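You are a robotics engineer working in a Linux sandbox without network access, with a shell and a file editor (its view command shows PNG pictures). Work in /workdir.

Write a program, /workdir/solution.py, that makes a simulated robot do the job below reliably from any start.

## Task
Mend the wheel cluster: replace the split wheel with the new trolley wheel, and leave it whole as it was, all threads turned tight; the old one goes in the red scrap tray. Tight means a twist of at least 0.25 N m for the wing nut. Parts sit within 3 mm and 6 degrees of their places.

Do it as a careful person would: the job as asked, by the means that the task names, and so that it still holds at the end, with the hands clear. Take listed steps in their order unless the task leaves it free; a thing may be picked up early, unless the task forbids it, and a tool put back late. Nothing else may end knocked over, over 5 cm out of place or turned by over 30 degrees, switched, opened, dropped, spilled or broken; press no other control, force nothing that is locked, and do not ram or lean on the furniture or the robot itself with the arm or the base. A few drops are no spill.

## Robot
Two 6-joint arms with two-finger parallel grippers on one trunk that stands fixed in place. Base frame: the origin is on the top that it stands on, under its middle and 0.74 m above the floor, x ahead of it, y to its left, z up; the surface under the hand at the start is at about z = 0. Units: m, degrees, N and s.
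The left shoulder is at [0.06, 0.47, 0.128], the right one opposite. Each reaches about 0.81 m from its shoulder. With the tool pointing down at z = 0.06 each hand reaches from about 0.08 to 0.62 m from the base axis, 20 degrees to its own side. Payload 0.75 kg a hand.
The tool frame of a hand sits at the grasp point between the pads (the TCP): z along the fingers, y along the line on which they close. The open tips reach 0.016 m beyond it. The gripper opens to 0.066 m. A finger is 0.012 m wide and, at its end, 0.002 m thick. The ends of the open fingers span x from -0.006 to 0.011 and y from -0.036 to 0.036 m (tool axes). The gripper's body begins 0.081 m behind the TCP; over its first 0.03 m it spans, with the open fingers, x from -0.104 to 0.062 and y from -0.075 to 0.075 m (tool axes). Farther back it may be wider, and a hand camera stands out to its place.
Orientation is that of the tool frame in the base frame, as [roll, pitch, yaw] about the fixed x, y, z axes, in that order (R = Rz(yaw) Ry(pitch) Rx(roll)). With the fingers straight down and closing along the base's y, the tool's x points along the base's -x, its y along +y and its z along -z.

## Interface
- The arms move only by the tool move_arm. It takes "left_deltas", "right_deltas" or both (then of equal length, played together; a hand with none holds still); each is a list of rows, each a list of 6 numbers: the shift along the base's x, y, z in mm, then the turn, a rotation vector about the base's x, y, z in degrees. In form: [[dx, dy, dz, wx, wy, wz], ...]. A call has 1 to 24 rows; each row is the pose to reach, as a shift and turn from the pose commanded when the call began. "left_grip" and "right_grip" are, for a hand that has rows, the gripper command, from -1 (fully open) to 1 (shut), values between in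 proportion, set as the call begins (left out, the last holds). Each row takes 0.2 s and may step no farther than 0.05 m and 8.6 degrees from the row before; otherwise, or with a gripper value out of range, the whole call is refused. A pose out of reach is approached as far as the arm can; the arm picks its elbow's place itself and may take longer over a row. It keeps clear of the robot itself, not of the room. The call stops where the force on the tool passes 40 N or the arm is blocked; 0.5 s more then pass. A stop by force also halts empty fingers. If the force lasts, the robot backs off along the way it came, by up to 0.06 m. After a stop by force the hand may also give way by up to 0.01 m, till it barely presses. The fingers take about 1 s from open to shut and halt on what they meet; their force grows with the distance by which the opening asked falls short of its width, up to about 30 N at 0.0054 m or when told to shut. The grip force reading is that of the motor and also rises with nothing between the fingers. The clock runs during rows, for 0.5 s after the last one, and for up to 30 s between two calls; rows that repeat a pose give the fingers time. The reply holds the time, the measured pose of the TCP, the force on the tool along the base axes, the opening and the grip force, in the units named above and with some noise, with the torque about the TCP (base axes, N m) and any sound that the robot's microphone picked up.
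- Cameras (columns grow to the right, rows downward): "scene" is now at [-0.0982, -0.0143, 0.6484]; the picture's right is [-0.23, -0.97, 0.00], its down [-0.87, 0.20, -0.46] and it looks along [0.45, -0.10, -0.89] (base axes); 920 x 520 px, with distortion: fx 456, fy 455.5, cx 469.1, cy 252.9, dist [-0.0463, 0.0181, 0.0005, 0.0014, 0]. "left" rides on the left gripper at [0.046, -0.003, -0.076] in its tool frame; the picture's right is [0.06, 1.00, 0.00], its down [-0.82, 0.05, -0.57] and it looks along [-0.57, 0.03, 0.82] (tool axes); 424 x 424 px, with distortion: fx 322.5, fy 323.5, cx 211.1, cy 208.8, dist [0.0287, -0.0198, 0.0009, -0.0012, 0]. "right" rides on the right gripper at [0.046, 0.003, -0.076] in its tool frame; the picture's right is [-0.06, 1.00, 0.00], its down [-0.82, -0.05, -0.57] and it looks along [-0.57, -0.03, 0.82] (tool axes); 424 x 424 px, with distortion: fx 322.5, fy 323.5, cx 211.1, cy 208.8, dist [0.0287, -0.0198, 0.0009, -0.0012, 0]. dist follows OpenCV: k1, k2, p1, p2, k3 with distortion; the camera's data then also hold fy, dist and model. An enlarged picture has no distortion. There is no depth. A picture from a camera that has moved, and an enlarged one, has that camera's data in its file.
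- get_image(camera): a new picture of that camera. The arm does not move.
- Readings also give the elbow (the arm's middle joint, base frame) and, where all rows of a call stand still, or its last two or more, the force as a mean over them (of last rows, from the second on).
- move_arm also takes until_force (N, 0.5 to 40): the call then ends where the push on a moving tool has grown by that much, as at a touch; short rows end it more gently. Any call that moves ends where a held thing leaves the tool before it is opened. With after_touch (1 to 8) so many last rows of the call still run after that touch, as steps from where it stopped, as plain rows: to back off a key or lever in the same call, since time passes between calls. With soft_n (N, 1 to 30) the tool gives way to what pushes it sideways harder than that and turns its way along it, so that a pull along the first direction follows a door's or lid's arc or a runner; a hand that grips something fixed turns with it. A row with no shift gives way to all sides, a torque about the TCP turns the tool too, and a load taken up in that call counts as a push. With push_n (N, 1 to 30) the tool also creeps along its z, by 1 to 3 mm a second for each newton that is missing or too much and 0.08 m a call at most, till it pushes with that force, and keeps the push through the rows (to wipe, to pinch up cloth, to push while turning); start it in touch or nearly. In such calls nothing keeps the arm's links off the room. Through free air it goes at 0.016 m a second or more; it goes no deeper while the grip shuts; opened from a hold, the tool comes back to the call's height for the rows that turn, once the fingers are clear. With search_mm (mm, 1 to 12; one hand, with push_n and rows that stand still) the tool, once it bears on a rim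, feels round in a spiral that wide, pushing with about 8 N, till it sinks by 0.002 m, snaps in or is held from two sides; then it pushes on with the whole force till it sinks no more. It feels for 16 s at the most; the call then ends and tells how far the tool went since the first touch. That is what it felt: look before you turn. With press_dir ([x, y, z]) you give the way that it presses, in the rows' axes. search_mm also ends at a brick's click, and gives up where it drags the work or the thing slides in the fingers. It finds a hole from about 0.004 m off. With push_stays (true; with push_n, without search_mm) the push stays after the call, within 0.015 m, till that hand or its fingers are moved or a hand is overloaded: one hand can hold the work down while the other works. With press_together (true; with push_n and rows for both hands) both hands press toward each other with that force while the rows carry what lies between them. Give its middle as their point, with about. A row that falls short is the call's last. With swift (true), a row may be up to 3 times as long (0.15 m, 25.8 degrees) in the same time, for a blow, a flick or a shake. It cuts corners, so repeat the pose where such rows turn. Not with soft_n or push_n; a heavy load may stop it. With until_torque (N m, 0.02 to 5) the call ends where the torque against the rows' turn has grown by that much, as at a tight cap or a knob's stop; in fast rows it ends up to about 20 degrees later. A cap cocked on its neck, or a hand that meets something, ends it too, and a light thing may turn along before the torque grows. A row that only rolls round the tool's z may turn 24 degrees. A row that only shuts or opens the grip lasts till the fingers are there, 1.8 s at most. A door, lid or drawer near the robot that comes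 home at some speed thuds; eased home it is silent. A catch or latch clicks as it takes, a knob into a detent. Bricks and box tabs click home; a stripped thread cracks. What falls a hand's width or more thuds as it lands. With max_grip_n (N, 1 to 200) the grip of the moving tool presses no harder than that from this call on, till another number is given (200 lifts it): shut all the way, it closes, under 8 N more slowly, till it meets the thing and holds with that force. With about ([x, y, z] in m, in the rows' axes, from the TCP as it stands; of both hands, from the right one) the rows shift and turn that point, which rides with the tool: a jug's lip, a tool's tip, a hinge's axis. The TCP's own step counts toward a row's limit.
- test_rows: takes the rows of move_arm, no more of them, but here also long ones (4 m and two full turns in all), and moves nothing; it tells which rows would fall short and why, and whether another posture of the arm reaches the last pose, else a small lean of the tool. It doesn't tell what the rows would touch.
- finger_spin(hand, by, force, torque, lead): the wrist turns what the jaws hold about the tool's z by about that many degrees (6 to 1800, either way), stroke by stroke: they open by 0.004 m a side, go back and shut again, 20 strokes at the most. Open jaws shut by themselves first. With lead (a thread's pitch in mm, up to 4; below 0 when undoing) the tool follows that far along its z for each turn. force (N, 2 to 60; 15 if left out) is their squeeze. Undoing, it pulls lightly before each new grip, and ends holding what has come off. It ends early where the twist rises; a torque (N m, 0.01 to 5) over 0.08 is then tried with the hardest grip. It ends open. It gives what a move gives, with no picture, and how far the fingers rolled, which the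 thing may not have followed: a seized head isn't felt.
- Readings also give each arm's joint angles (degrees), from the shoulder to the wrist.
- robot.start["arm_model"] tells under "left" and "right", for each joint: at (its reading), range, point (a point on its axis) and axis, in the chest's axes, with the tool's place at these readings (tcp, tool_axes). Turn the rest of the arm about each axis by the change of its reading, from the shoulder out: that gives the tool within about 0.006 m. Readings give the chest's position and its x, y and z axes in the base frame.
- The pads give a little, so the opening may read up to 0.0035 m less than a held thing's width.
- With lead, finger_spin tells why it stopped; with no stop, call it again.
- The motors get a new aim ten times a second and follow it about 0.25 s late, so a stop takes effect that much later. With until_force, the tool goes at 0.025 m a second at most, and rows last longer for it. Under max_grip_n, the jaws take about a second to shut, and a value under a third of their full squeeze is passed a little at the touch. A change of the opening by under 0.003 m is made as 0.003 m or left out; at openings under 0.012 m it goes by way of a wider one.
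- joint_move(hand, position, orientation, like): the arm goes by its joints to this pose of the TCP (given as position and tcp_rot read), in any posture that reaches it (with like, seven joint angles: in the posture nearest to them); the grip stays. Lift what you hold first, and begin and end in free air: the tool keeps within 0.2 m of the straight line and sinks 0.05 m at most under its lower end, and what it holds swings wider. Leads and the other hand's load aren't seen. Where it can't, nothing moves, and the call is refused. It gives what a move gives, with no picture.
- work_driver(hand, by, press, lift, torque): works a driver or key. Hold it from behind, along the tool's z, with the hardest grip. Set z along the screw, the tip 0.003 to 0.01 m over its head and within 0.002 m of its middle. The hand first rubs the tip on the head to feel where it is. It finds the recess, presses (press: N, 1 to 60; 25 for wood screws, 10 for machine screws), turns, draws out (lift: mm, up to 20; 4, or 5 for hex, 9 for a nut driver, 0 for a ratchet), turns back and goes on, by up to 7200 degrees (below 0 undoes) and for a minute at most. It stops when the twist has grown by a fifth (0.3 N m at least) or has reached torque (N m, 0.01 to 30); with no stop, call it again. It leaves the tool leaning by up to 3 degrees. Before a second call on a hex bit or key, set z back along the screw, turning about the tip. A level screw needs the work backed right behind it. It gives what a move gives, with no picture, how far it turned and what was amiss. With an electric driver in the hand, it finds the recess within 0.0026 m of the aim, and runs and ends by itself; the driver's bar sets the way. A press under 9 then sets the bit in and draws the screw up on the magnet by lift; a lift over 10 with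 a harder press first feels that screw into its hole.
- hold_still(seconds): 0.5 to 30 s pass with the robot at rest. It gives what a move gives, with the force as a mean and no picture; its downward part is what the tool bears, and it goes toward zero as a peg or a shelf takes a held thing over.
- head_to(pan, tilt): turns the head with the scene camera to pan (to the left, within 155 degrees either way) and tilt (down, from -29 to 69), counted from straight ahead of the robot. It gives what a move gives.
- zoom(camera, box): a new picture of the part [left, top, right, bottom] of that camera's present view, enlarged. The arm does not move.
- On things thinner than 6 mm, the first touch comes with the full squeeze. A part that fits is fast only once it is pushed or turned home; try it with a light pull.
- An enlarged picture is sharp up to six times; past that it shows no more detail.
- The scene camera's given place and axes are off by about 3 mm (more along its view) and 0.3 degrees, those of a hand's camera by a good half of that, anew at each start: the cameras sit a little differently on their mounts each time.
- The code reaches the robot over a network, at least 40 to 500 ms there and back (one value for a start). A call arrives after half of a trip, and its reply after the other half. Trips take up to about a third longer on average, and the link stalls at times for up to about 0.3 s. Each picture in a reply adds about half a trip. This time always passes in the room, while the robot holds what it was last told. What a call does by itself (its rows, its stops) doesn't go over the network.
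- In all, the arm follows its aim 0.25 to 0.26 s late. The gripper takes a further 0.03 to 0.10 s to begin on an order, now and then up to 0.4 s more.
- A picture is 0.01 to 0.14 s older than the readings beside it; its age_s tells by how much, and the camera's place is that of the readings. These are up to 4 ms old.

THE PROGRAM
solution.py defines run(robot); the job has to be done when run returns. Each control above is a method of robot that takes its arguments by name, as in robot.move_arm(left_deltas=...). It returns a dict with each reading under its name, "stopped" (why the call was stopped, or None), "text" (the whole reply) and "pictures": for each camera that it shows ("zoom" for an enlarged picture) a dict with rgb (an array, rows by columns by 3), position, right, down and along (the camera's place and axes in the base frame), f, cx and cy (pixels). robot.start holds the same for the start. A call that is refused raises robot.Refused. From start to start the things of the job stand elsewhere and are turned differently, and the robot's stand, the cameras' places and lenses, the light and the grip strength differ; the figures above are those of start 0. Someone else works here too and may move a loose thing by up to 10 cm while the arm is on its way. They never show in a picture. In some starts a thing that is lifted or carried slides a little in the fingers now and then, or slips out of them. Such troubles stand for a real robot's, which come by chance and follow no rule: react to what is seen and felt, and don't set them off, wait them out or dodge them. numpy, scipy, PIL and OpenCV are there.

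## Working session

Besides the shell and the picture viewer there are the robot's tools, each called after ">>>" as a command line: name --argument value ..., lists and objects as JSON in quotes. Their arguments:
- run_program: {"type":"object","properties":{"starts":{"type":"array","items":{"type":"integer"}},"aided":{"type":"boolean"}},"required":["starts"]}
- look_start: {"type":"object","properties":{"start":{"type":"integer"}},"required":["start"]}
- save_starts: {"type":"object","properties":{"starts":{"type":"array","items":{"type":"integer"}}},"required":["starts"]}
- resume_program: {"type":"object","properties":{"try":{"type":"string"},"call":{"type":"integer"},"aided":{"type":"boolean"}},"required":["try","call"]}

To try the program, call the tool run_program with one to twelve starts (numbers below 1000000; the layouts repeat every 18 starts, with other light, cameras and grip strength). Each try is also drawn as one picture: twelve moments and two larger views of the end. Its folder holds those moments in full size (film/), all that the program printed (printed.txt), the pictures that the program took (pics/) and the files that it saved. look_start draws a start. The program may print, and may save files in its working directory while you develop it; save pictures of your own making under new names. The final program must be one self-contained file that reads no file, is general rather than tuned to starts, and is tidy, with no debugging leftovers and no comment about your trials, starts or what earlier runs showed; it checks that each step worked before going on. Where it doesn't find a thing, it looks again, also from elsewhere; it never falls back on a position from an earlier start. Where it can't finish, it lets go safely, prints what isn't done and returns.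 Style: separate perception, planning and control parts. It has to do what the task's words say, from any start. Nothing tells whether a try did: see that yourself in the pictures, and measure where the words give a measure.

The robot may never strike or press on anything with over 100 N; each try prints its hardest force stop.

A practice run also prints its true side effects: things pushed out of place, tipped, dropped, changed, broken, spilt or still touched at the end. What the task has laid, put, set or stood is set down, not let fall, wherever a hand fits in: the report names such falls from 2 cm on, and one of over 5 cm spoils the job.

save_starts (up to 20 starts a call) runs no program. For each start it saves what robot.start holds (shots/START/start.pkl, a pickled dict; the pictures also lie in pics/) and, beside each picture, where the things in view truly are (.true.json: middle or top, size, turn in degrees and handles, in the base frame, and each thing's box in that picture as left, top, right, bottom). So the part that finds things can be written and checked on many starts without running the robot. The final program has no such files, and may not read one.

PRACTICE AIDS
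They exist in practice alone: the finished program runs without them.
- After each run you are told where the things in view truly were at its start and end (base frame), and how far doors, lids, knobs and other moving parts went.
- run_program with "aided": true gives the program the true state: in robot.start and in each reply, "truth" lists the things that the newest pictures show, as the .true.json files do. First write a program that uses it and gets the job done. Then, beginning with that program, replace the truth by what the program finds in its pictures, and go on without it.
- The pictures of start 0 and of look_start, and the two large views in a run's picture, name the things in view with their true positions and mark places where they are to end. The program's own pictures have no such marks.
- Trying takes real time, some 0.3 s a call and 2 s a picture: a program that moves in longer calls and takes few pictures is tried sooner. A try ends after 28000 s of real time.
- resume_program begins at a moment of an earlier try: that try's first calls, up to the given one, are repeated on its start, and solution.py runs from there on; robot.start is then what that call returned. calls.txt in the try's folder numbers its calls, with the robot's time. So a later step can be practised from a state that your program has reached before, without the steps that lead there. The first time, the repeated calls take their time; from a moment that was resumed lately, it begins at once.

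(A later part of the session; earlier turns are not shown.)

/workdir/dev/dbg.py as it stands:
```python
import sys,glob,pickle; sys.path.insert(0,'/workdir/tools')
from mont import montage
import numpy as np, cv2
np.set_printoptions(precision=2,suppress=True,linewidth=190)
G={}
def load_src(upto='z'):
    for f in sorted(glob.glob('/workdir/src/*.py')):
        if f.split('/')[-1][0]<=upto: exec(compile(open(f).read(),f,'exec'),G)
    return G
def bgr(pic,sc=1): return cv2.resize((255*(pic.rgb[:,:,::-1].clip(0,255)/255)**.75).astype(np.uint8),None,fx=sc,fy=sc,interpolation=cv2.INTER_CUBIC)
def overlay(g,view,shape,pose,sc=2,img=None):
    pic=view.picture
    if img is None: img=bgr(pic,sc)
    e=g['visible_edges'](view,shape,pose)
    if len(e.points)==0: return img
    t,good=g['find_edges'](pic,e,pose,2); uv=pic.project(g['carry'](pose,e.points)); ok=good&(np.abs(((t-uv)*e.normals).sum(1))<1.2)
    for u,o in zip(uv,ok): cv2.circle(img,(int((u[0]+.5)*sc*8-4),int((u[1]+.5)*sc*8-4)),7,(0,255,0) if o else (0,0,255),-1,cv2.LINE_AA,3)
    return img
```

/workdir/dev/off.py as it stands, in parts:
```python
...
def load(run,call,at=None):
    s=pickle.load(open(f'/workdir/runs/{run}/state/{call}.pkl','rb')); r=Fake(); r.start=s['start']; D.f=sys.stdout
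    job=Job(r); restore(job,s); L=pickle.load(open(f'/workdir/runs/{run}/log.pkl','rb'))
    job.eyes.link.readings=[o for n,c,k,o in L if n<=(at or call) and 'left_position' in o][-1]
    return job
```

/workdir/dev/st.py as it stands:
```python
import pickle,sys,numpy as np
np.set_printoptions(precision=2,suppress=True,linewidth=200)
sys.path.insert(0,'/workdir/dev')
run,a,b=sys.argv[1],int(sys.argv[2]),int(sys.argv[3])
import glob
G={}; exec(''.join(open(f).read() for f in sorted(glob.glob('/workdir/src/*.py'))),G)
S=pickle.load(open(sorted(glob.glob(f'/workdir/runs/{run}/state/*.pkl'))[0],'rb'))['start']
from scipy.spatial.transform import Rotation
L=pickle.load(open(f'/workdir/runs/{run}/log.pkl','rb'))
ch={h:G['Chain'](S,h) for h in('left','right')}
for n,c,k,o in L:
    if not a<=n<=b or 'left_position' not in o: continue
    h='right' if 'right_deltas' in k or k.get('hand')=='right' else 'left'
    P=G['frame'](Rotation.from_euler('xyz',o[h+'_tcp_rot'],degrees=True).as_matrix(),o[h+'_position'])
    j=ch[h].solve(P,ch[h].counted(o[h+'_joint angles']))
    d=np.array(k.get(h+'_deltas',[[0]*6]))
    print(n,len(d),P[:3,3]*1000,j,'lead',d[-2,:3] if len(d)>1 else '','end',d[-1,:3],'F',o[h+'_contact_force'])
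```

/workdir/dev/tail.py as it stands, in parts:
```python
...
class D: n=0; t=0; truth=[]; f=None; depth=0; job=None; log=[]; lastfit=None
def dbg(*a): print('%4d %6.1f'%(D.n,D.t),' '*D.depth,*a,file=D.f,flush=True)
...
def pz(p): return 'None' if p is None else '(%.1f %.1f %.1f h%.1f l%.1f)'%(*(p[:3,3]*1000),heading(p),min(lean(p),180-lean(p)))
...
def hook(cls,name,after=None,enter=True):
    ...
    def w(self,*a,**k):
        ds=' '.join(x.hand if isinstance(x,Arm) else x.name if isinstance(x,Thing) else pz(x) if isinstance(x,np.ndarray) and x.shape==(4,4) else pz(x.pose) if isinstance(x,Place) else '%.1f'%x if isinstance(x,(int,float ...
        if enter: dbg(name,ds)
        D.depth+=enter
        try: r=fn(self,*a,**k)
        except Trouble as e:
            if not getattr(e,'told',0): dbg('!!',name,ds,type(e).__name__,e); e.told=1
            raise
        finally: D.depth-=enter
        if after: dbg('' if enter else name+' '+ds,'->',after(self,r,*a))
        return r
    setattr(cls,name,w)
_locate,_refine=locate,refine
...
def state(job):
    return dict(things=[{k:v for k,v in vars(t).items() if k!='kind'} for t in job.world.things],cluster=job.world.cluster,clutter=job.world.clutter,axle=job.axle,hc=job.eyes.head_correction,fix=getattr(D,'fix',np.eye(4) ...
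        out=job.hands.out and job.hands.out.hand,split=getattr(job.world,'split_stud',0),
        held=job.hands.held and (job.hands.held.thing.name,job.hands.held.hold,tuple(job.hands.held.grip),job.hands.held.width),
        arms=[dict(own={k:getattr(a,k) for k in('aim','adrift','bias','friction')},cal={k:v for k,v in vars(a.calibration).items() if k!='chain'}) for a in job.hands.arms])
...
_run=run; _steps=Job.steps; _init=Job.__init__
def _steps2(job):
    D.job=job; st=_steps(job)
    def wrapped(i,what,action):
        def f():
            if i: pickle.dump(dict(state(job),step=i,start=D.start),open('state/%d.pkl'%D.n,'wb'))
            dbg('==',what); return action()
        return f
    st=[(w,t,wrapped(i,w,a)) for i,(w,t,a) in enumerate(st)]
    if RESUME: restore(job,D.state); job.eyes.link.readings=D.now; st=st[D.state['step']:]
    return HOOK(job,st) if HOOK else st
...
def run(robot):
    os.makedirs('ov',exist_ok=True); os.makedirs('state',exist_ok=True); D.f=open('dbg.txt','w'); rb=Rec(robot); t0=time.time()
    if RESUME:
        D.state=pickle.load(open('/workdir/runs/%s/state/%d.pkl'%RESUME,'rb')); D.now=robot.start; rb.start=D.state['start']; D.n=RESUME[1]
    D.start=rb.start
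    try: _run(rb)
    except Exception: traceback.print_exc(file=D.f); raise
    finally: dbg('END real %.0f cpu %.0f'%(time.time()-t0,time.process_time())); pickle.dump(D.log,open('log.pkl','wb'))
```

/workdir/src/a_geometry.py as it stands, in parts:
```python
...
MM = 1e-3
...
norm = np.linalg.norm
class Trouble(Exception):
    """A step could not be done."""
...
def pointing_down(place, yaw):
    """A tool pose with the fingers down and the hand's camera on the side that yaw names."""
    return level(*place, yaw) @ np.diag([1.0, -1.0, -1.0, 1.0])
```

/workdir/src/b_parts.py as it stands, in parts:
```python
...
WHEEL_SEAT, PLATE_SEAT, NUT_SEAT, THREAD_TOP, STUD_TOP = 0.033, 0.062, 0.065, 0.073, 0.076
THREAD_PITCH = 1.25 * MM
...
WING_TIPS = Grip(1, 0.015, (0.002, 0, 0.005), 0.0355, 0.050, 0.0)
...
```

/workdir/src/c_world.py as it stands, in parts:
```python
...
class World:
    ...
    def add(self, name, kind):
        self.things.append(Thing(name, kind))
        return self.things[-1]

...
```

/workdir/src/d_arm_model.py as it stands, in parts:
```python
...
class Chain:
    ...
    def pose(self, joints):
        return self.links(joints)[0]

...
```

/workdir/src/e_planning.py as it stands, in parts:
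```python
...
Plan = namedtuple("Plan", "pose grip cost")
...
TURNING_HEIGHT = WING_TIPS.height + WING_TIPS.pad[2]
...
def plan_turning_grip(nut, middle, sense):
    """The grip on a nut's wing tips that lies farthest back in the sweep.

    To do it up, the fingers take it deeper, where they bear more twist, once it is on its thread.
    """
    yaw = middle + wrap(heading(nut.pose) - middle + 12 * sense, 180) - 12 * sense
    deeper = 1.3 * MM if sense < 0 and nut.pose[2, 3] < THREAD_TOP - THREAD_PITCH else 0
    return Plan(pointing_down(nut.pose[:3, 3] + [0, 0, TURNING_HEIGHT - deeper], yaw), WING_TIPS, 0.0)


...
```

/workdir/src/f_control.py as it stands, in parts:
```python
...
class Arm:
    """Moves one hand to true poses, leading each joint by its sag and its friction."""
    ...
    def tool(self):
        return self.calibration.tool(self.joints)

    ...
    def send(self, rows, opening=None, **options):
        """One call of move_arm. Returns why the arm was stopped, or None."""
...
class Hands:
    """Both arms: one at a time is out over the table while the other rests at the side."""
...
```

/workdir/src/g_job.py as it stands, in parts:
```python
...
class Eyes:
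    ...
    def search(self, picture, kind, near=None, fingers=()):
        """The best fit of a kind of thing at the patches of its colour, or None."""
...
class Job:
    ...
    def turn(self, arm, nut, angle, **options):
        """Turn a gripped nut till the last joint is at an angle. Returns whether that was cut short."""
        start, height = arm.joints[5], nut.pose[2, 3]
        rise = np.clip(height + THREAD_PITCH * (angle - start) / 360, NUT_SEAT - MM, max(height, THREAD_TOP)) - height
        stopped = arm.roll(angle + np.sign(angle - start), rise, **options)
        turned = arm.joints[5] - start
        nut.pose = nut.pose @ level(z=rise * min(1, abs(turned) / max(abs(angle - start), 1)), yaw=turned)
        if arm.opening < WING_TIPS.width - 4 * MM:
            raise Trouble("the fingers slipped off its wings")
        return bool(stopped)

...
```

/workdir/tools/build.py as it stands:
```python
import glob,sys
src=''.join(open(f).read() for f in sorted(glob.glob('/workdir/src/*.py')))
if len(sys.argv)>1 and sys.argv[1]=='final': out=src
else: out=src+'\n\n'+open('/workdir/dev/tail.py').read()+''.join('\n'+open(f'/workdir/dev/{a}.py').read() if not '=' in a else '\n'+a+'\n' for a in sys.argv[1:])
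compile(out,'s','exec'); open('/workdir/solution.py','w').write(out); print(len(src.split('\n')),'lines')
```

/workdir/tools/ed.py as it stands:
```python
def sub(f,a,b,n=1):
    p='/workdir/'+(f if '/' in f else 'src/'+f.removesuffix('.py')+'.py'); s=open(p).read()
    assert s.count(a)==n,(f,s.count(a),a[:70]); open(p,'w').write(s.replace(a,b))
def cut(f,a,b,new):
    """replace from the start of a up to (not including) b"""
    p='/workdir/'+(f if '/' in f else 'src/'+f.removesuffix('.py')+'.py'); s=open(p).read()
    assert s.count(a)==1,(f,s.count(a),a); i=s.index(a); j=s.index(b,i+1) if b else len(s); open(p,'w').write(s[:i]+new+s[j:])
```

```bash
cd /workdir; python3 - <<'E'
import pickle,numpy as np
L=pickle.load(open('/workdir/runs/021_start212/log.pkl','rb'))
last=None
for n,c,k,o in L:
    t=sorted([tuple(np.round(t['centre'],2)[:2].tolist())+(t['tilt'],) for t in o.get('truth',[]) if t['name']=='wing nut' and t['centre'][2]<.03])
    if t!=last and n<520: last=t; print(n,c,t)
E
grep -n -A60 "== tighten wing nut 2" runs/021_start213/dbg.txt | grep -E "settle|shut|turn|track" | awk 'NR>25' | tail -40 | cut -c1-150 | head -32
```

```text
1 joint_move []
95 move_arm [(0.09, 0.14, 1)]
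98 move_arm [(0.09, 0.14, 0)]
188 move_arm [(0.09, 0.14, 0), (0.13, 0.21, 1)]
189 move_arm [(0.09, 0.14, 0), (0.12, 0.21, 1)]
191 move_arm [(0.09, 0.14, 0), (0.13, 0.21, 0)]
269 move_arm [(0.08, 0.2, 1), (0.09, 0.14, 0), (0.13, 0.21, 0)]
271 move_arm [(0.08, 0.2, 0), (0.09, 0.14, 0), (0.13, 0.21, 0)]
274 move_arm [(0.08, 0.2, 0), (0.09, 0.14, 0), (0.2, 0.25, 0)]
285 move_arm [(0.08, 0.2, 0), (0.09, 0.14, 0), (0.2, 0.25, 3)]
286 move_arm [(0.08, 0.2, 0), (0.09, 0.14, 0), (0.2, 0.26, 38)]
287 move_arm [(0.08, 0.2, 0), (0.09, 0.14, 0), (0.2, 0.25, 39)]
289 move_arm [(0.08, 0.2, 0), (0.09, 0.14, 0), (0.2, 0.24, 0)]
399 move_arm [(0.08, 0.2, 0), (0.2, 0.24, 0)]
515 move_arm [(0.08, 0.2, 0), (0.2, 0.24, 1)]
518 move_arm [(0.08, 0.2, 0)]
619- 659 1256.8   shut  -> 34.7
620- 660 1257.6   turn right wing nut 2 71.5 -> False j6 71.2 M 0.01 open 34.7 z 83.0 F [-0.9 -2.3 -0.2] truth-est [0.7 0.1 2. ] yaw 59.0 tilt 0
621- 661 1258.3   turn right wing nut 2 56.2 -> False j6 56.2 M 0.04 open 34.7 z 83.0 F [-1.  -2.1 -1. ] truth-est [0.7 0.1 2. ] yaw 44.0 tilt 0
622- 662 1259.1   turn right wing nut 2 41.2 -> False j6 40.8 M 0.00 open 34.7 z 82.9 F [1.1 2.3 0.5] truth-est [0.7 0.1 2. ] yaw 29.0 tilt 0
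623- 663 1259.9   turn right wing nut 2 25.8 -> False j6 26.0 M 0.08 open 34.7 z 82.8 F [0.9 2.5 0.4] truth-est [0.7 0.1 1. ] yaw 14.0 tilt 0
624- 664 1260.7   turn right wing nut 2 12.0 -> False j6 11.5 M 0.02 open 34.7 z 82.8 F [ 0.5 -0.3  1. ] truth-est [0.7 0.1 1. ] yaw 0.0 tilt 0
625- 665 1261.5   turn right wing nut 2 -3.5 -> False j6 -3.6 M 0.10 open 34.7 z 82.7 F [ 0.1 -0.8 -0.1] truth-est [0.7 0.1 1. ] yaw -16.0 tilt 0
626- 666 1262.3   turn right wing nut 2 -16.9 -> False j6 -17.3 M 0.05 open 34.7 z 82.7 F [ 0.6 -2.   0.2] truth-est [0.7 0.1 1. ] yaw -29.0 tilt 0
627- 667 1263.1   turn right wing nut 2 -31.5 -> False j6 -31.7 M 0.01 open 34.7 z 82.6 F [ 1.3 -2.4 -0.8] truth-est [0.7 0.1 1. ] yaw -44.0 tilt 0
628- 668 1263.9   turn right wing nut 2 -46.7 -> False j6 -46.5 M 0.08 open 34.7 z 82.6 F [ 0.6 -1.9  0.1] truth-est [0.7 0.1 1. ] yaw -59.0 tilt 0
629- 669 1264.7   turn right wing nut 2 -60.5 -> False j6 -60.8 M 0.04 open 34.7 z 82.5 F [-0.5 -3.1  0. ] truth-est [0.7 0.1 1. ] yaw -73.0 tilt 0
630- 670 1265.5   turn right wing nut 2 -75.4 -> False j6 -75.7 M 0.08 open 34.7 z 82.5 F [ 1.7 -1.8  0.2] truth-est [0.7 0.1 1. ] yaw -88.0 tilt 0
631- 671 1266.2   turn right wing nut 2 -89.7 -> False j6 -89.8 M 0.06 open 34.7 z 82.4 F [ 1.1 -2.2 -0.1] truth-est [0.7 0.1 1. ] yaw -102.0 tilt 0
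632- 672 1267.0   turn right wing nut 2 -93.9 -> False j6 -93.8 M 0.11 open 34.7 z 82.4 F [ 0.4 -0.4 -1.3] truth-est [0.7 0.1 1. ] yaw -106.0 tilt 0
639- 677 1278.1   track right wing nut 2 -> (129.1 -115.7 64.0 h-15.4 l0.0)truth-est [0.4 0.2 1. ] yaw -106.0 tilt 0
640- 680 1283.0   settle (129.1 -115.7 107.7 h-15.4 l0.0) 0.0 -> [-0.7 -0.1 -0.6]
641- 683 1288.0   settle (129.1 -115.7 82.7 h-15.4 l0.0) -> [-0.1 -0.5  0.8]
642- 684 1289.2   shut  -> 34.3
643- 685 1289.9   turn right wing nut 2 72.2 -> False j6 72.3 M 0.22 open 34.3 z 81.9 F [0.9 2.5 0.2] truth-est [0.4 0.2 1. ] yaw -120.0 tilt 0
644- 686 1290.9   turn right wing nut 2 63.0 -> False j6 63.6 M 0.41 open 34.3 z 81.8 F [1.5 1.4 0.2] truth-est [0.4 0.2 1. ] yaw -128.0 tilt 0
645- 687 1291.7   turn right wing nut 2 60.6 -> False j6 61.4 M 0.48 open 34.3 z 81.8 F [1.8 4.1 1.8] truth-est [0.4 0.2 1. ] yaw -130.0 tilt 0
646- 688 1292.5   turn right wing nut 2 58.4 -> False j6 59.2 M 0.53 open 34.3 z 81.8 F [2.2 3.2 2.8] truth-est [0.4 0.2 1. ] yaw -132.0 tilt 0
650- 691 1295.7   track right wing nut 2 -> (129.3 -115.4 64.0 h-42.1 l0.0)truth-est [ 0.3 -0.1  1. ] yaw -132.0 tilt 0
655- 694 1305.1   track right wing nut 3 -> (299.1 -51.2 -1.1 h-60.4 l0.0)truth-est [0.  1.8 1.1] yaw -151.0 tilt 0
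658- 696 1307.9   track right wing nut 3 -> (298.7 -51.0 -1.4 h-61.0 l0.0)truth-est [0.5 1.6 1.4] yaw -151.0 tilt 0
659- 699 1313.1   settle (301.0 -55.1 41.2 h119.0 l40.0) 0.0 -> [-0.6 -0.3 -0.8]
660- 704 1320.8   settle (301.0 -55.1 16.2 h119.0 l40.0) -> [-0.1 -0.   1. ]
661- 705 1321.8   shut  -> 34.3
664- 707 1324.6  track_held right -> hold (-5.9 -0.4 14.7 h179.2 l39.9) (298.0 -51.3 11.1 h-60.4 l1.3)truth-est [ 1.   1.8 -0.1] yaw -151.0 tilt 1
667- 709 1339.9  track_held right -> hold (-5.9 -0.3 14.4 h179.7 l40.7) (300.0 -0.6 45.9 h-46.4 l1.0)truth-est [0.1 1.1 0.1] yaw -136.0 tilt 0
672- 717 1354.3   track right wing nut 3 -> (299.5 0.3 -0.3 h-46.8 l0.0)truth-est [0.4 1.3 0.3] yaw -137.0 tilt 0
678- 722 1371.0   track left wing nut 3 -> (300.8 -0.3 -1.7 h-46.5 l0.0)truth-est [-1.   1.8  1.7] yaw -137.0 tilt 0
```

```bash
cd /workdir; python3 dev/st.py 021_start215 640 652
```

```text
640 6 [324.4 -33.7  95.8] [-60.56  32.56  67.81   4.65  78.8  -91.18] lead [ -1.88  -1.35 -24.63] end [  0.03   0.08 -11.69] F [-0.6, -0.9, -1.5]
642 4 [324.5 -33.3  94. ] [-60.54  32.49  68.28   4.56  78.1  -91.16] lead [-1.79 -0.74  7.16] end [-0.26  0.06 -0.02] F [-0.5, 0.7, -1.9]
643 4 [324.1 -34.4  96.1] [-60.55  32.38  68.06   4.65  78.73 -91.17] lead [-0.95  0.41 11.32] end [-0.08 -0.16  0.55] F [-0.5, -0.5, -1.8]
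644 4 [324.3 -33.9  97.1] [-60.52  32.3   68.     4.55  78.67 -91.11] lead [-1.82 -0.54  7.94] end [0.15 0.45 0.29] F [-2.2, -3.1, -2.5]
645 4 [324.4 -33.9  97.3] [-60.51  32.3   67.95   4.55  78.71 -91.1 ] lead [-1.85 -1.13  1.01] end [ 0.01  0.04 -0.37] F [-2.4, -2.7, -1.5]
646 4 [324.5 -34.1  94.1] [-60.57  32.26  68.65   4.77  77.87 -91.35] lead [-2.04 -0.99  1.2 ] end [-0.12  0.1  -0.49] F [0.8, 2.0, -1.3]
647 4 [324.7 -33.3  94.7] [-60.56  32.32  68.44   4.66  77.9  -91.  ] lead [0.2  2.2  0.52] end [-0.16  0.13  0.57] F [1.6, 2.5, -0.7]
648 4 [324.2 -32.9  96.4] [-60.59  32.19  68.32   4.56  78.04 -90.99] lead [-0.21  2.3  11.63] end [-0.15 -0.15  0.24] F [0.8, 0.8, -1.6]
649 4 [324.4 -32.9  97. ] [-60.61  32.21  68.18   4.67  78.19 -91.33] lead [ 0.85  0.86 -7.37] end [-0.06 -0.2   0.07] F [4.4, 8.2, 1.9]
650 4 [323.5 -34.2  94.3] [-60.55  32.42  68.32   4.45  78.42 -91.15] lead [ -1.68  -3.88 -14.25] end [-0.05 -0.1  -0.19] F [-0.8, 0.0, -1.6]
651 4 [325.5 -32.3  97.2] [-60.54  32.28  68.02   4.67  78.07 -91.25] lead [ 1.01  3.71 14.4 ] end [0.24 0.11 0.48] F [3.5, 5.9, -0.5]
652 4 [324.  -34.9  94.5] [-60.54  32.25  68.59   4.66  78.21 -90.99] lead [-3.17 -2.17 -2.62] end [-0.17 -0.17 -0.01] F [-0.4, -1.1, -2.2]
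```

```bash
cd /workdir; grep -l "left the tool" runs/*/printed.txt runs/*/dbg.txt runs/*/calls.txt 2>/dev/null; for f in $(grep -l "left the tool" runs/*/dbg.txt 2>/dev/null | grep -v 020_start8); do echo $f; grep -B4 -A1 "left the tool" $f | cut -c1-180 | head -12; done; ls runs | wc -l; du -sh runs; df -h /workdir | tail -1
```

```text
runs/019_start0/printed.txt
runs/019_start15/printed.txt
runs/020_start8/printed.txt
runs/019_start0/dbg.txt
runs/019_start15/dbg.txt
runs/020_start8/dbg.txt
runs/019_start0/dbg.txt
 370  500.9  track left wing nut 1 -> (181.6 71.8 65.0 h-10.7 l0.0)truth-est [ 0.  -0.2 -0. ] yaw -101.0 tilt 0
 371  503.1  settle (180.8 67.4 109.0 h79.3 l0.0) 0.0 -> [ 0.6 -0.1 -0.6]
 373  506.8  settle (180.8 67.4 84.0 h79.3 l0.0) -> [-0.3 -0.  -0.5]
 392  523.7  SPAN 0.022 10 -101/0.04/21.8 -101/0.30/22.6 -103/0.38/22.7 -106/0.43/22.9 -108/0.52/23.2 -111/0.60/23.2 -113/0.62/23.3 -116/0.63/23.4 -119/0.67/23.8 -121/0.76/23.8
 394  525.9  STOP move_arm stopped in row 1 (left hand): the held thing left the tool; the commanded pose is now the measured one 
 396  528.0  back_off  -> (177.1 71.1 99.0 h14.3 l1.4)
runs/019_start15/dbg.txt
 367  571.0  track right wing nut 1 -> (218.1 -60.9 65.0 h166.5 l0.0)truth-est [-0.1  0.2  0. ] yaw 77.0 tilt 0
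 368  573.6  settle (219.2 -56.5 109.0 h-103.5 l0.0) 0.0 -> [ 0.4 -0.4 -0.7]
 370  577.5  settle (219.2 -56.5 84.0 h-103.5 l0.0) -> [-0.   0.3 -0.4]
 391  598.5  SPAN 0.022 12 77/0.06/21.8 77/0.25/22.4 75/0.42/22.5 72/0.43/22.6 71/0.54/23.1 68/0.58/23.3 65/0.63/23.5 63/0.43/24.7 63/0.43/25.4 62/0.72/25.6 60/0.72/25.7 57/0.79/25
 394  602.1  STOP move_arm stopped in row 1 (right hand): the held thing left the tool; the commanded pose is now the measured one 
 396  604.5  back_off  -> (223.9 -58.3 101.3 h-170.2 l0.8)
60
4.0G	runs
/dev/vda        252G  5.4G   76G   7% /
```

```bash
cd /workdir; python3 - <<'E'
import re,glob,numpy as np
# slides of held things: change of hold between successive track_held of one carry
for f in sorted(glob.glob('runs/02[01]*/dbg.txt')+glob.glob('runs/017*/dbg.txt')):
    last=None
    for l in open(f):
        if ' shut ' in l: last=None
        m=re.search(r'track_held \w+ -> hold \(([-\d.]+) ([-\d.]+) ([-\d.]+) h([-\d.]+) l([-\d.]+)',l)
        if m:
            v=np.array([float(x) for x in m.groups()])
            if last is not None and (np.abs(v-last)[:3].max()>1.6 or abs(v[4]-last[4])>3): print(f.split('/')[1],l[:5],last,v)
            last=v
E
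```

```text
017_start0  240  [  0.6   0.2  24.3 179.9   0.8] [  0.5   0.3  26.7 179.9   0.7]
017_start0  262  [  3.    0.3  23.1 120.2   0.6] [  2.9   0.3  27.5 118.6   0.7]
017_start0  382  [  2.7   0.2  23.6 119.9   0.4] [  2.7   0.2  26.6 118.7   0.4]
020_start1  250  [   0.     0.2   26.5 -180.     0.7] [-1.00e-01  3.00e-01  2.91e+01  1.80e+02  3.00e-01]
020_start10  177  [  -0.2    0.2   23.9 -179.4    1.2] [  -0.6    0.3   26.3 -179.8    1.2]
020_start6  369  [  3.2   0.3  23.7 119.9   0.6] [  3.4   0.3  26.2 119.2   0.9]
021_start200  302  [   2.6   -0.    21.7 -178.9    0.7] [ 2.600e+00  1.000e-01  2.580e+01 -1.795e+02  9.000e-01]
021_start200  654  [   1.4   -2.3   19.7 -179.9    8.1] [  1.4  -3.8  21.  179.9  13.9]
021_start201  336  [   3.     0.    22.  -104.8    0.4] [ 2.900e+00  1.000e-01  2.850e+01 -1.047e+02  2.000e-01]
021_start212  185  [-1.000e-01  2.000e-01  2.160e+01  1.798e+02  7.000e-01] [ -0.5   0.9  19.4 179.8   2.7]
021_start212  288  [ 2.800e+00  1.000e-01  2.270e+01 -1.202e+02  6.000e-01] [   3.5    0.8   22.5 -117.9    6.4]
021_start213  163  [ 0.5 -0.4 26.2  0.   1.4] [ 0.4 -1.  29.1  0.2  3.2]
021_start213  360  [  3.   -0.2  23.3 120.    0.5] [  3.4  -0.2  28.7 118.2   0.2]
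```

```bash
cd /workdir; python3 - <<'E'
exec(open('/workdir/tools/ed.py').read())
sub('g_job','NUT_SEAT - MM, max(height, THREAD_TOP)) - height','NUT_SEAT, max(height, THREAD_TOP)) - height')
sub('e_planning','''    deeper = 1.3 * MM if sense < 0 and nut.pose[2, 3] < THREAD_TOP - THREAD_PITCH else 0
    return Plan(pointing_down(nut.pose[:3, 3] + [0, 0, TURNING_HEIGHT - deeper], yaw), WING_TIPS, 0.0)''','''    x, y, z = nut.pose[:3, 3]
    deeper = 1.3 * MM if sense < 0 and z < THREAD_TOP - THREAD_PITCH else 0
    return Plan(pointing_down((x, y, max(z, NUT_SEAT) + TURNING_HEIGHT - deeper), yaw), WING_TIPS, 0.0)''')
E
cat > dev/drop.py <<'E'
# ---- deliberate drops, for practising the recovery
PDROP=0.5; EARLY=0.6; SEED=0; ONLY=None
_play=Arm.play; _travel=Hands.travel; _steady=Job.steady
class DR: on=False; done=set(); rng=None
def travel(self,arm,goal,*a):
    if DR.rng is None: DR.rng=np.random.default_rng(SEED+int(abs(D.start['left_position'][0]*1e4+D.start['right_position'][2]*1e6+D.start['left_position'][1]*1e8)))
    if self.held and D.step not in DR.done:
        DR.done.add(D.step); DR.on=DR.rng.random()<PDROP and (ONLY is None or D.step in ONLY)
    try: return _travel(self,arm,goal,*a)
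    finally: DR.on=False
def play(self,aims,opening=None):
    if DR.on and len(aims)>8:
        DR.on=False
        k=int(DR.rng.integers(3,7)) if DR.rng.random()<EARLY else int(DR.rng.integers(3,len(aims)-3))
        _play(self,aims[:k]); w=self.opening
        self.send([[0]*6],min(.066,w+.012)); self.send([[0]*6]*2,min(.066,w+.012))
        th=D.job.hands.held.thing; p=self.tool@D.job.hands.held.hold
        self.send([[0]*6],0)
        nm=th.name.rstrip(' 123').replace('new','trolley'); cl=[t for t in D.truth if t['name']==nm]
        dbg('DROP',th.name,pz(p),'open %.1f'%(self.opening*1000),[(t['centre'],t['yaw'],t['tilt']) for t in sorted(cl,key=lambda t:norm(np.array(t['centre'])[:2]-p[:2,3]))[:1]])
        raise Trouble('dropped')
    return _play(self,aims,opening)
def steady(self,thing,trouble):
    _steady(self,thing,trouble); pickle.dump(dict(state(self),step=D.step,start=D.start),open('state/%d.pkl'%D.n,'wb'))
Arm.play=play; Hands.travel=travel; Job.steady=steady
E
python3 - <<'E'
exec(open('/workdir/tools/ed.py').read())
sub('dev/tail.py',"            dbg('==',what); return action()","            D.step=i; dbg('==',what); return action()")
sub('dev/tail.py',"st=st[D.state['step']:]","st=st[D.state['step']:]; D.step=D.state['step']")
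sub('dev/tail.py',"""    try: _run(rb)
""","""    out=sys.stdout; import io; sys.stdout=buf=io.StringIO()
    try: _run(rb)
""")
sub('dev/tail.py',"""    finally: dbg('END""","""    finally:
        sys.stdout=out; lines=buf.getvalue().split('\\n'); print(sum(l.startswith('Done') for l in lines),'done;',' | '.join(l.strip()[:70] for l in lines if l and not l.startswith('Done')))
        dbg('END""")
E
python3 tools/build.py drop
```

```text
1847 lines
```

>>> run_program --starts '[216,217,218,219,220,221,222,223]' --aided true

```text
start 216: the program ran to its end; ended at 1391 s after 573 calls; force stops 0; side effects: none; picture: runs/022_start216/film.png
truly, at the start (base frame, m): trolley wheel middle [0.27, 0.013, 0.047], turned -90.0 degrees; trolley wheel middle [0.27, 0.117, 0.047], turned -90.0 degrees; trolley wheel middle [0.184, -0.106, 0.014], turned 33.0 degrees; star plate middle [0.225, 0.065, 0.073], turned -90.0 degrees; wing nut middle [0.27, 0.013, 0.075], turned -90.0 degrees; wing nut middle [0.27, 0.117, 0.075], turned -90.0 degrees; wing nut middle [0.18, 0.065, 0.075], turned -90.0 degrees; split wheel middle [0.18, 0.065, 0.047], turned -90.0 degrees; red scrap tray top [0.181, -0.294, 0.004], turned -98.0 degrees; wheel cluster leaflet middle [0.459, -0.04, 0.133], turned -99.0 degrees; scrap tray middle [0.181, -0.294, 0.015], turned -98.0 degrees
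truly, at the end (base frame, m): trolley wheel middle [0.27, 0.013, 0.047], turned -90.0 degrees; trolley wheel middle [0.27, 0.117, 0.047], turned -90.0 degrees; trolley wheel middle [0.18, 0.064, 0.047], turned 18.0 degrees; star plate middle [0.226, 0.064, 0.073], turned -90.0 degrees; wing nut middle [0.427, 0.328, 0.01], turned -18.0 degrees; wing nut middle [0.374, 0.24, 0.01], turned 1.0 degrees; wing nut middle [0.211, 0.14, 0.02], turned 141.0 degrees; split wheel middle [0.182, -0.295, 0.018], turned -109.0 degrees; red scrap tray top [0.181, -0.294, 0.004], turned -98.0 degrees; scrap tray middle [0.181, -0.294, 0.015], turned -98.0 degrees
8 done; wing nut 3: dropped | split wheel: dropped | star plate: dropped | wing nut 1: dropped | wing nut 1: it is not where it was | wing nut 1: the hand finds no way to grip it | wing nut 1: the hand finds no way to grip it | wing nut 1: the hand finds no way to grip it | wing nut 1: the hand finds no way to grip it | wing nut 1: the hand finds no way to grip it | wing nut 1: the hand finds no way to grip it | Stopped: the hand finds no way to grip it. Not done: tighten wing nut

start 217: the program ran to its end; ended at 479 s after 187 calls; force stops 0; side effects: none; picture: runs/022_start217/film.png
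truly, at the start (base frame, m): trolley wheel middle [0.27, 0.013, 0.047], turned -90.0 degrees; trolley wheel middle [0.27, 0.117, 0.047], turned -90.0 degrees; trolley wheel middle [0.144, -0.064, 0.014], turned 43.0 degrees; star plate middle [0.225, 0.065, 0.073], turned -90.0 degrees; wing nut middle [0.27, 0.013, 0.075], turned -90.0 degrees; wing nut middle [0.27, 0.117, 0.075], turned -90.0 degrees; wing nut middle [0.18, 0.065, 0.075], turned -90.0 degrees; split wheel middle [0.18, 0.065, 0.047], turned -90.0 degrees; red scrap tray top [0.118, -0.275, 0.004], turned -56.0 degrees; wheel cluster leaflet middle [0.532, 0.138, 0.133], turned -84.0 degrees; scrap tray middle [0.118, -0.275, 0.015], turned -56.0 degrees
truly, at the end (base frame, m): trolley wheel middle [0.27, 0.013, 0.047], turned -90.0 degrees; trolley wheel middle [0.27, 0.117, 0.047], turned -90.0 degrees; trolley wheel middle [0.144, -0.064, 0.014], turned 43.0 degrees; star plate middle [0.225, 0.065, 0.073], turned -90.0 degrees; wing nut middle [0.27, 0.013, 0.075], turned -90.0 degrees; wing nut middle [0.27, 0.117, 0.075], turned -90.0 degrees; wing nut middle [0.163, 0.094, 0.022], turned 4.0 degrees; split wheel middle [0.18, 0.065, 0.047], turned -89.0 degrees; red scrap tray top [0.118, -0.275, 0.004], turned -56.0 degrees; scrap tray middle [0.118, -0.275, 0.015], turned -56.0 degrees
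1 done; wing nut 1: dropped | wing nut 1: the hand finds no way to grip it | wing nut 1: the hand finds no way to grip it | wing nut 1: the hand finds no way to grip it | wing nut 1: the hand finds no way to grip it | wing nut 1: the hand finds no way to grip it | wing nut 1: the hand finds no way to grip it | wing nut 1: the hand finds no way to grip it | Stopped: the hand finds no way to grip it. Not done: take off wing nut

start 218: the program ran to its end; ended at 785 s after 280 calls; force stops 0; side effects: none; picture: runs/022_start218/film.png
truly, at the start (base frame, m): trolley wheel middle [0.27, 0.013, 0.047], turned -90.0 degrees; trolley wheel middle [0.27, 0.117, 0.047], turned -90.0 degrees; trolley wheel middle [0.095, -0.04, 0.014], turned -9.0 degrees; star plate middle [0.225, 0.065, 0.073], turned -90.0 degrees; wing nut middle [0.27, 0.013, 0.075], turned -90.0 degrees; wing nut middle [0.27, 0.117, 0.075], turned -90.0 degrees; wing nut middle [0.18, 0.065, 0.075], turned -90.0 degrees; split wheel middle [0.18, 0.065, 0.047], turned -90.0 degrees; red scrap tray top [0.253, -0.275, 0.004], turned 47.0 degrees; scrap tray middle [0.253, -0.275, 0.015], turned 47.0 degrees; wheel cluster leaflet middle [0.471, 0.016, 0.133], turned -86.0 degrees
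truly, at the end (base frame, m): trolley wheel middle [0.27, 0.013, 0.047], turned -90.0 degrees; trolley wheel middle [0.27, 0.117, 0.047], turned -90.0 degrees; trolley wheel middle [0.095, -0.04, 0.014], turned -9.0 degrees; star plate middle [0.225, 0.065, 0.073], turned -90.0 degrees; wing nut middle [0.27, 0.013, 0.075], turned -90.0 degrees; wing nut middle [0.224, 0.235, 0.01], turned 93.0 degrees; wing nut middle [0.212, 0.253, 0.01], turned 70.0 degrees; split wheel middle [0.18, 0.065, 0.047], turned -90.0 degrees; red scrap tray top [0.253, -0.275, 0.004], turned 47.0 degrees; scrap tray middle [0.253, -0.275, 0.015], turned 47.0 degrees
2 done; wing nut 1: dropped | wing nut 1: it does not look the same from near by | wing nut 2: dropped | wing nut 2: the hand finds no way to grip it | wing nut 2: the hand finds no way to grip it | wing nut 2: the hand finds no way to grip it | wing nut 2: the hand finds no way to grip it | wing nut 2: the hand finds no way to grip it | wing nut 2: the hand finds no way to grip it | wing nut 2: the hand finds no way to grip it | Stopped: the hand finds no way to grip it. Not done: take off wing nut

start 219: the program ran to its end; ended at 1318 s after 611 calls; force stops 0; side effects: none; picture: runs/022_start219/film.png
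truly, at the start (base frame, m): trolley wheel middle [0.27, 0.013, 0.047], turned -90.0 degrees; trolley wheel middle [0.27, 0.117, 0.047], turned -90.0 degrees; trolley wheel middle [0.153, -0.103, 0.014], turned 59.0 degrees; star plate middle [0.225, 0.065, 0.073], turned -90.0 degrees; wing nut middle [0.27, 0.013, 0.075], turned -90.0 degrees; wing nut middle [0.27, 0.117, 0.075], turned -90.0 degrees; wing nut middle [0.18, 0.065, 0.075], turned -90.0 degrees; split wheel middle [0.18, 0.065, 0.047], turned -90.0 degrees; red scrap tray top [0.314, -0.264, 0.004], turned -107.0 degrees; wheel cluster leaflet middle [0.461, 0.19, 0.133], turned -75.0 degrees; scrap tray middle [0.314, -0.264, 0.015], turned -107.0 degrees
truly, at the end (base frame, m): trolley wheel middle [0.27, 0.013, 0.047], turned -89.0 degrees; trolley wheel middle [0.27, 0.117, 0.047], turned -90.0 degrees; trolley wheel middle [0.179, 0.065, 0.047], turned 56.0 degrees; star plate middle [0.225, 0.066, 0.073], turned -90.0 degrees; wing nut middle [0.09, 0.206, 0.01], turned -75.0 degrees; wing nut middle [0.1, 0.136, 0.01], turned -90.0 degrees; wing nut middle [0.232, 0.011, 0.022], turned -9.0 degrees; split wheel middle [0.316, -0.264, 0.018], turned -120.0 degrees; red scrap tray top [0.314, -0.264, 0.004], turned -107.0 degrees; scrap tray middle [0.314, -0.264, 0.015], turned -107.0 degrees; wheel cluster leaflet middle [0.461, 0.19, 0.133], turned -75.0 degrees
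8 done; wing nut 1: dropped | wing nut 1: the fingers shut to 0 mm | wing nut 1: it is not where it was | new wheel: dropped | star plate: dropped | wing nut 1: the left hand does not settle at its goal | wing nut 1: dropped | wing nut 1: it is not where it was | wing nut 1: the hand finds no way to grip it | wing nut 1: the hand finds no way to grip it | wing nut 1: the hand finds no way to grip it | wing nut 1: the hand finds no way to grip it | wing nut 1: the hand finds no way to grip it | Stopped: the hand finds no way to grip it. Not done: tighten wing nut

start 220: the program ran to its end; ended at 231 s after 97 calls; force stops 18, the hardest at 53 N; side effects: none; picture: runs/022_start220/film.png
truly, at the start (base frame, m): trolley wheel middle [0.27, 0.013, 0.047], turned -90.0 degrees; trolley wheel middle [0.27, 0.117, 0.047], turned -90.0 degrees; trolley wheel middle [0.105, 0.011, 0.014], turned 21.0 degrees; star plate middle [0.225, 0.065, 0.073], turned -90.0 degrees; wing nut middle [0.27, 0.013, 0.075], turned -90.0 degrees; wing nut middle [0.27, 0.117, 0.075], turned -90.0 degrees; wing nut middle [0.18, 0.065, 0.075], turned -90.0 degrees; split wheel middle [0.18, 0.065, 0.047], turned -90.0 degrees; red scrap tray top [0.3, -0.268, 0.004], turned -113.0 degrees; wheel cluster leaflet middle [0.465, 0.1, 0.133], turned -76.0 degrees; scrap tray middle [0.3, -0.268, 0.015], turned -113.0 degrees
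truly, at the end (base frame, m): trolley wheel middle [0.27, 0.013, 0.047], turned -90.0 degrees; trolley wheel middle [0.27, 0.117, 0.047], turned -90.0 degrees; trolley wheel middle [0.105, 0.011, 0.014], turned 21.0 degrees; star plate middle [0.225, 0.065, 0.073], turned -90.0 degrees; wing nut middle [0.27, 0.013, 0.075], turned -90.0 degrees; wing nut middle [0.27, 0.117, 0.075], turned -90.0 degrees; wing nut middle [0.18, 0.065, 0.082], turned 105.0 degrees; split wheel middle [0.18, 0.065, 0.047], turned -90.0 degrees; red scrap tray top [0.3, -0.268, 0.004], turned -113.0 degrees; wheel cluster leaflet middle [0.465, 0.1, 0.133], turned -76.0 degrees; scrap tray middle [0.3, -0.268, 0.015], turned -113.0 degrees
1 done; wing nut 1: stopped in row 10 (left hand): the force on the tool passe | wing nut 1: stopped in row 3 (left hand): the force on the tool passed | wing nut 1: stopped in row 3 (left hand): the force on the tool passed | wing nut 1: stopped in row 3 (left hand): the force on the tool passed | wing nut 1: stopped in row 3 (left hand): the force on the tool passed | wing nut 1: stopped in row 3 (left hand): the force on the tool passed | wing nut 1: stopped in row 3 (left hand): the force on the tool passed | wing nut 1: stopped in row 3 (left hand): the force on the tool passed | Stopped: stopped in row 3 (left hand): the force on the tool passed it | wing nut 1: stopped in row 3 (left hand): the force on the tool passed | wing nut 1: stopped in row 3 (left hand): the force on the tool passed | wing nut 1: stopped in row 3 (left hand): the force on the tool passed | wing nut 1: stopped in row 3 (left hand): the force on the tool passed | wing nut 1: stopped in row 3 (left hand): the force on the tool passed | wing nut 1: stopped in row 3 (left hand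): the force on the tool passed | wing nut 1: stopped in row 3 (left hand): the force on the tool passed | wing nut 1: stopped in row 3 (left hand): the force on the tool passed | The hands are not clear: stopped in row 3 (left hand): the force on th

start 221: the program ran to its end; ended at 635 s after 271 calls; force stops 0; side effects: none; picture: runs/022_start221/film.png
truly, at the start (base frame, m): trolley wheel middle [0.27, 0.013, 0.047], turned -90.0 degrees; trolley wheel middle [0.27, 0.117, 0.047], turned -90.0 degrees; trolley wheel middle [0.294, -0.148, 0.014], turned 174.0 degrees; star plate middle [0.225, 0.065, 0.073], turned -90.0 degrees; wing nut middle [0.27, 0.013, 0.075], turned -90.0 degrees; wing nut middle [0.27, 0.117, 0.075], turned -90.0 degrees; wing nut middle [0.18, 0.065, 0.075], turned -90.0 degrees; split wheel middle [0.18, 0.065, 0.047], turned -90.0 degrees; red scrap tray top [0.239, -0.31, 0.004], turned -115.0 degrees; wheel cluster leaflet middle [0.5, 0.01, 0.133], turned -94.0 degrees; scrap tray middle [0.239, -0.31, 0.015], turned -115.0 degrees
truly, at the end (base frame, m): trolley wheel middle [0.27, 0.013, 0.047], turned -90.0 degrees; trolley wheel middle [0.27, 0.117, 0.047], turned -90.0 degrees; trolley wheel middle [0.294, -0.148, 0.014], turned 174.0 degrees; star plate middle [0.225, 0.065, 0.073], turned -90.0 degrees; wing nut middle [0.27, 0.013, 0.075], turned -90.0 degrees; wing nut middle [0.309, 0.171, 0.01], turned 143.0 degrees; wing nut middle [0.101, 0.141, 0.01], turned -90.0 degrees; split wheel middle [0.18, 0.065, 0.047], turned -90.0 degrees; red scrap tray top [0.239, -0.31, 0.004], turned -115.0 degrees; scrap tray middle [0.239, -0.31, 0.015], turned -115.0 degrees
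2 done; wing nut 2: dropped | wing nut 2: the hand finds no way to grip it | wing nut 2: the hand finds no way to grip it | wing nut 2: the hand finds no way to grip it | wing nut 2: the hand finds no way to grip it | wing nut 2: the hand finds no way to grip it | wing nut 2: the hand finds no way to grip it | wing nut 2: the hand finds no way to grip it | Stopped: the hand finds no way to grip it. Not done: take off wing nut

start 222: the program ran to its end; ended at 2022 s after 885 calls; force stops 0; side effects: none; picture: runs/022_start222/film.png
truly, at the start (base frame, m): trolley wheel middle [0.27, 0.013, 0.047], turned -90.0 degrees; trolley wheel middle [0.27, 0.117, 0.047], turned -90.0 degrees; trolley wheel middle [0.185, -0.141, 0.014], turned 123.0 degrees; star plate middle [0.225, 0.065, 0.073], turned -90.0 degrees; wing nut middle [0.27, 0.013, 0.075], turned -90.0 degrees; wing nut middle [0.27, 0.117, 0.075], turned -90.0 degrees; wing nut middle [0.18, 0.065, 0.075], turned -90.0 degrees; split wheel middle [0.18, 0.065, 0.047], turned -90.0 degrees; red scrap tray top [0.304, -0.303, 0.004], turned -90.0 degrees; wheel cluster leaflet middle [0.561, 0.029, 0.133], turned -89.0 degrees; scrap tray middle [0.304, -0.303, 0.015], turned -90.0 degrees
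truly, at the end (base frame, m): trolley wheel middle [0.27, 0.013, 0.047], turned -90.0 degrees; trolley wheel middle [0.27, 0.117, 0.047], turned -96.0 degrees; trolley wheel middle [0.18, 0.064, 0.047], turned 123.0 degrees; star plate middle [0.225, 0.065, 0.072], turned -90.0 degrees; wing nut middle [0.27, 0.013, 0.075], turned 134.0 degrees; wing nut middle [0.27, 0.117, 0.075], turned 132.0 degrees; wing nut middle [0.18, 0.065, 0.075], turned -102.0 degrees; split wheel middle [0.303, -0.305, 0.018], turned -122.0 degrees; red scrap tray top [0.305, -0.303, 0.004], turned -90.0 degrees; scrap tray middle [0.305, -0.303, 0.015], turned -90.0 degrees
11 done; wing nut 3: dropped | wing nut 3: it is not where it was | wing nut 3: it is not where it was | star plate: dropped | split wheel: dropped | star plate: stopped in row 7 (left hand): the held thing left the tool | wing nut 2: dropped

start 223: the program ran to its end; ended at 1423 s after 584 calls; force stops 0; side effects: none; picture: runs/022_start223/film.png
truly, at the start (base frame, m): trolley wheel middle [0.27, 0.013, 0.047], turned -90.0 degrees; trolley wheel middle [0.27, 0.117, 0.047], turned -90.0 degrees; trolley wheel middle [0.151, -0.101, 0.014], turned -89.0 degrees; star plate middle [0.225, 0.065, 0.073], turned -90.0 degrees; wing nut middle [0.27, 0.013, 0.075], turned -90.0 degrees; wing nut middle [0.27, 0.117, 0.075], turned -90.0 degrees; wing nut middle [0.18, 0.065, 0.075], turned -90.0 degrees; split wheel middle [0.18, 0.065, 0.047], turned -90.0 degrees; red scrap tray top [0.184, -0.282, 0.004], turned -99.0 degrees; wheel cluster leaflet middle [0.499, -0.035, 0.133], turned -109.0 degrees; scrap tray middle [0.184, -0.282, 0.015], turned -99.0 degrees
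truly, at the end (base frame, m): trolley wheel middle [0.27, 0.013, 0.047], turned -90.0 degrees; trolley wheel middle [0.27, 0.117, 0.047], turned -90.0 degrees; trolley wheel middle [0.151, -0.101, 0.014], turned -89.0 degrees; star plate middle [0.225, 0.065, 0.073], turned -90.0 degrees; wing nut middle [0.304, 0.033, 0.02], turned -5.0 degrees; wing nut middle [0.365, 0.201, 0.01], turned -40.0 degrees; wing nut middle [0.104, 0.134, 0.01], turned -87.0 degrees; split wheel middle [0.18, 0.065, 0.047], turned -90.0 degrees; red scrap tray top [0.184, -0.282, 0.004], turned -99.0 degrees; scrap tray middle [0.184, -0.282, 0.015], turned -99.0 degrees
3 done; wing nut 1: dropped | wing nut 2: dropped | wing nut 3: dropped | wing nut 3: the hand finds no way to grip it | wing nut 3: the hand finds no way to grip it | wing nut 3: the hand finds no way to grip it | wing nut 3: the hand finds no way to grip it | wing nut 3: the hand finds no way to grip it | wing nut 3: the hand finds no way to grip it | wing nut 3: the hand finds no way to grip it | Stopped: the hand finds no way to grip it. Not done: take off wing nut
```

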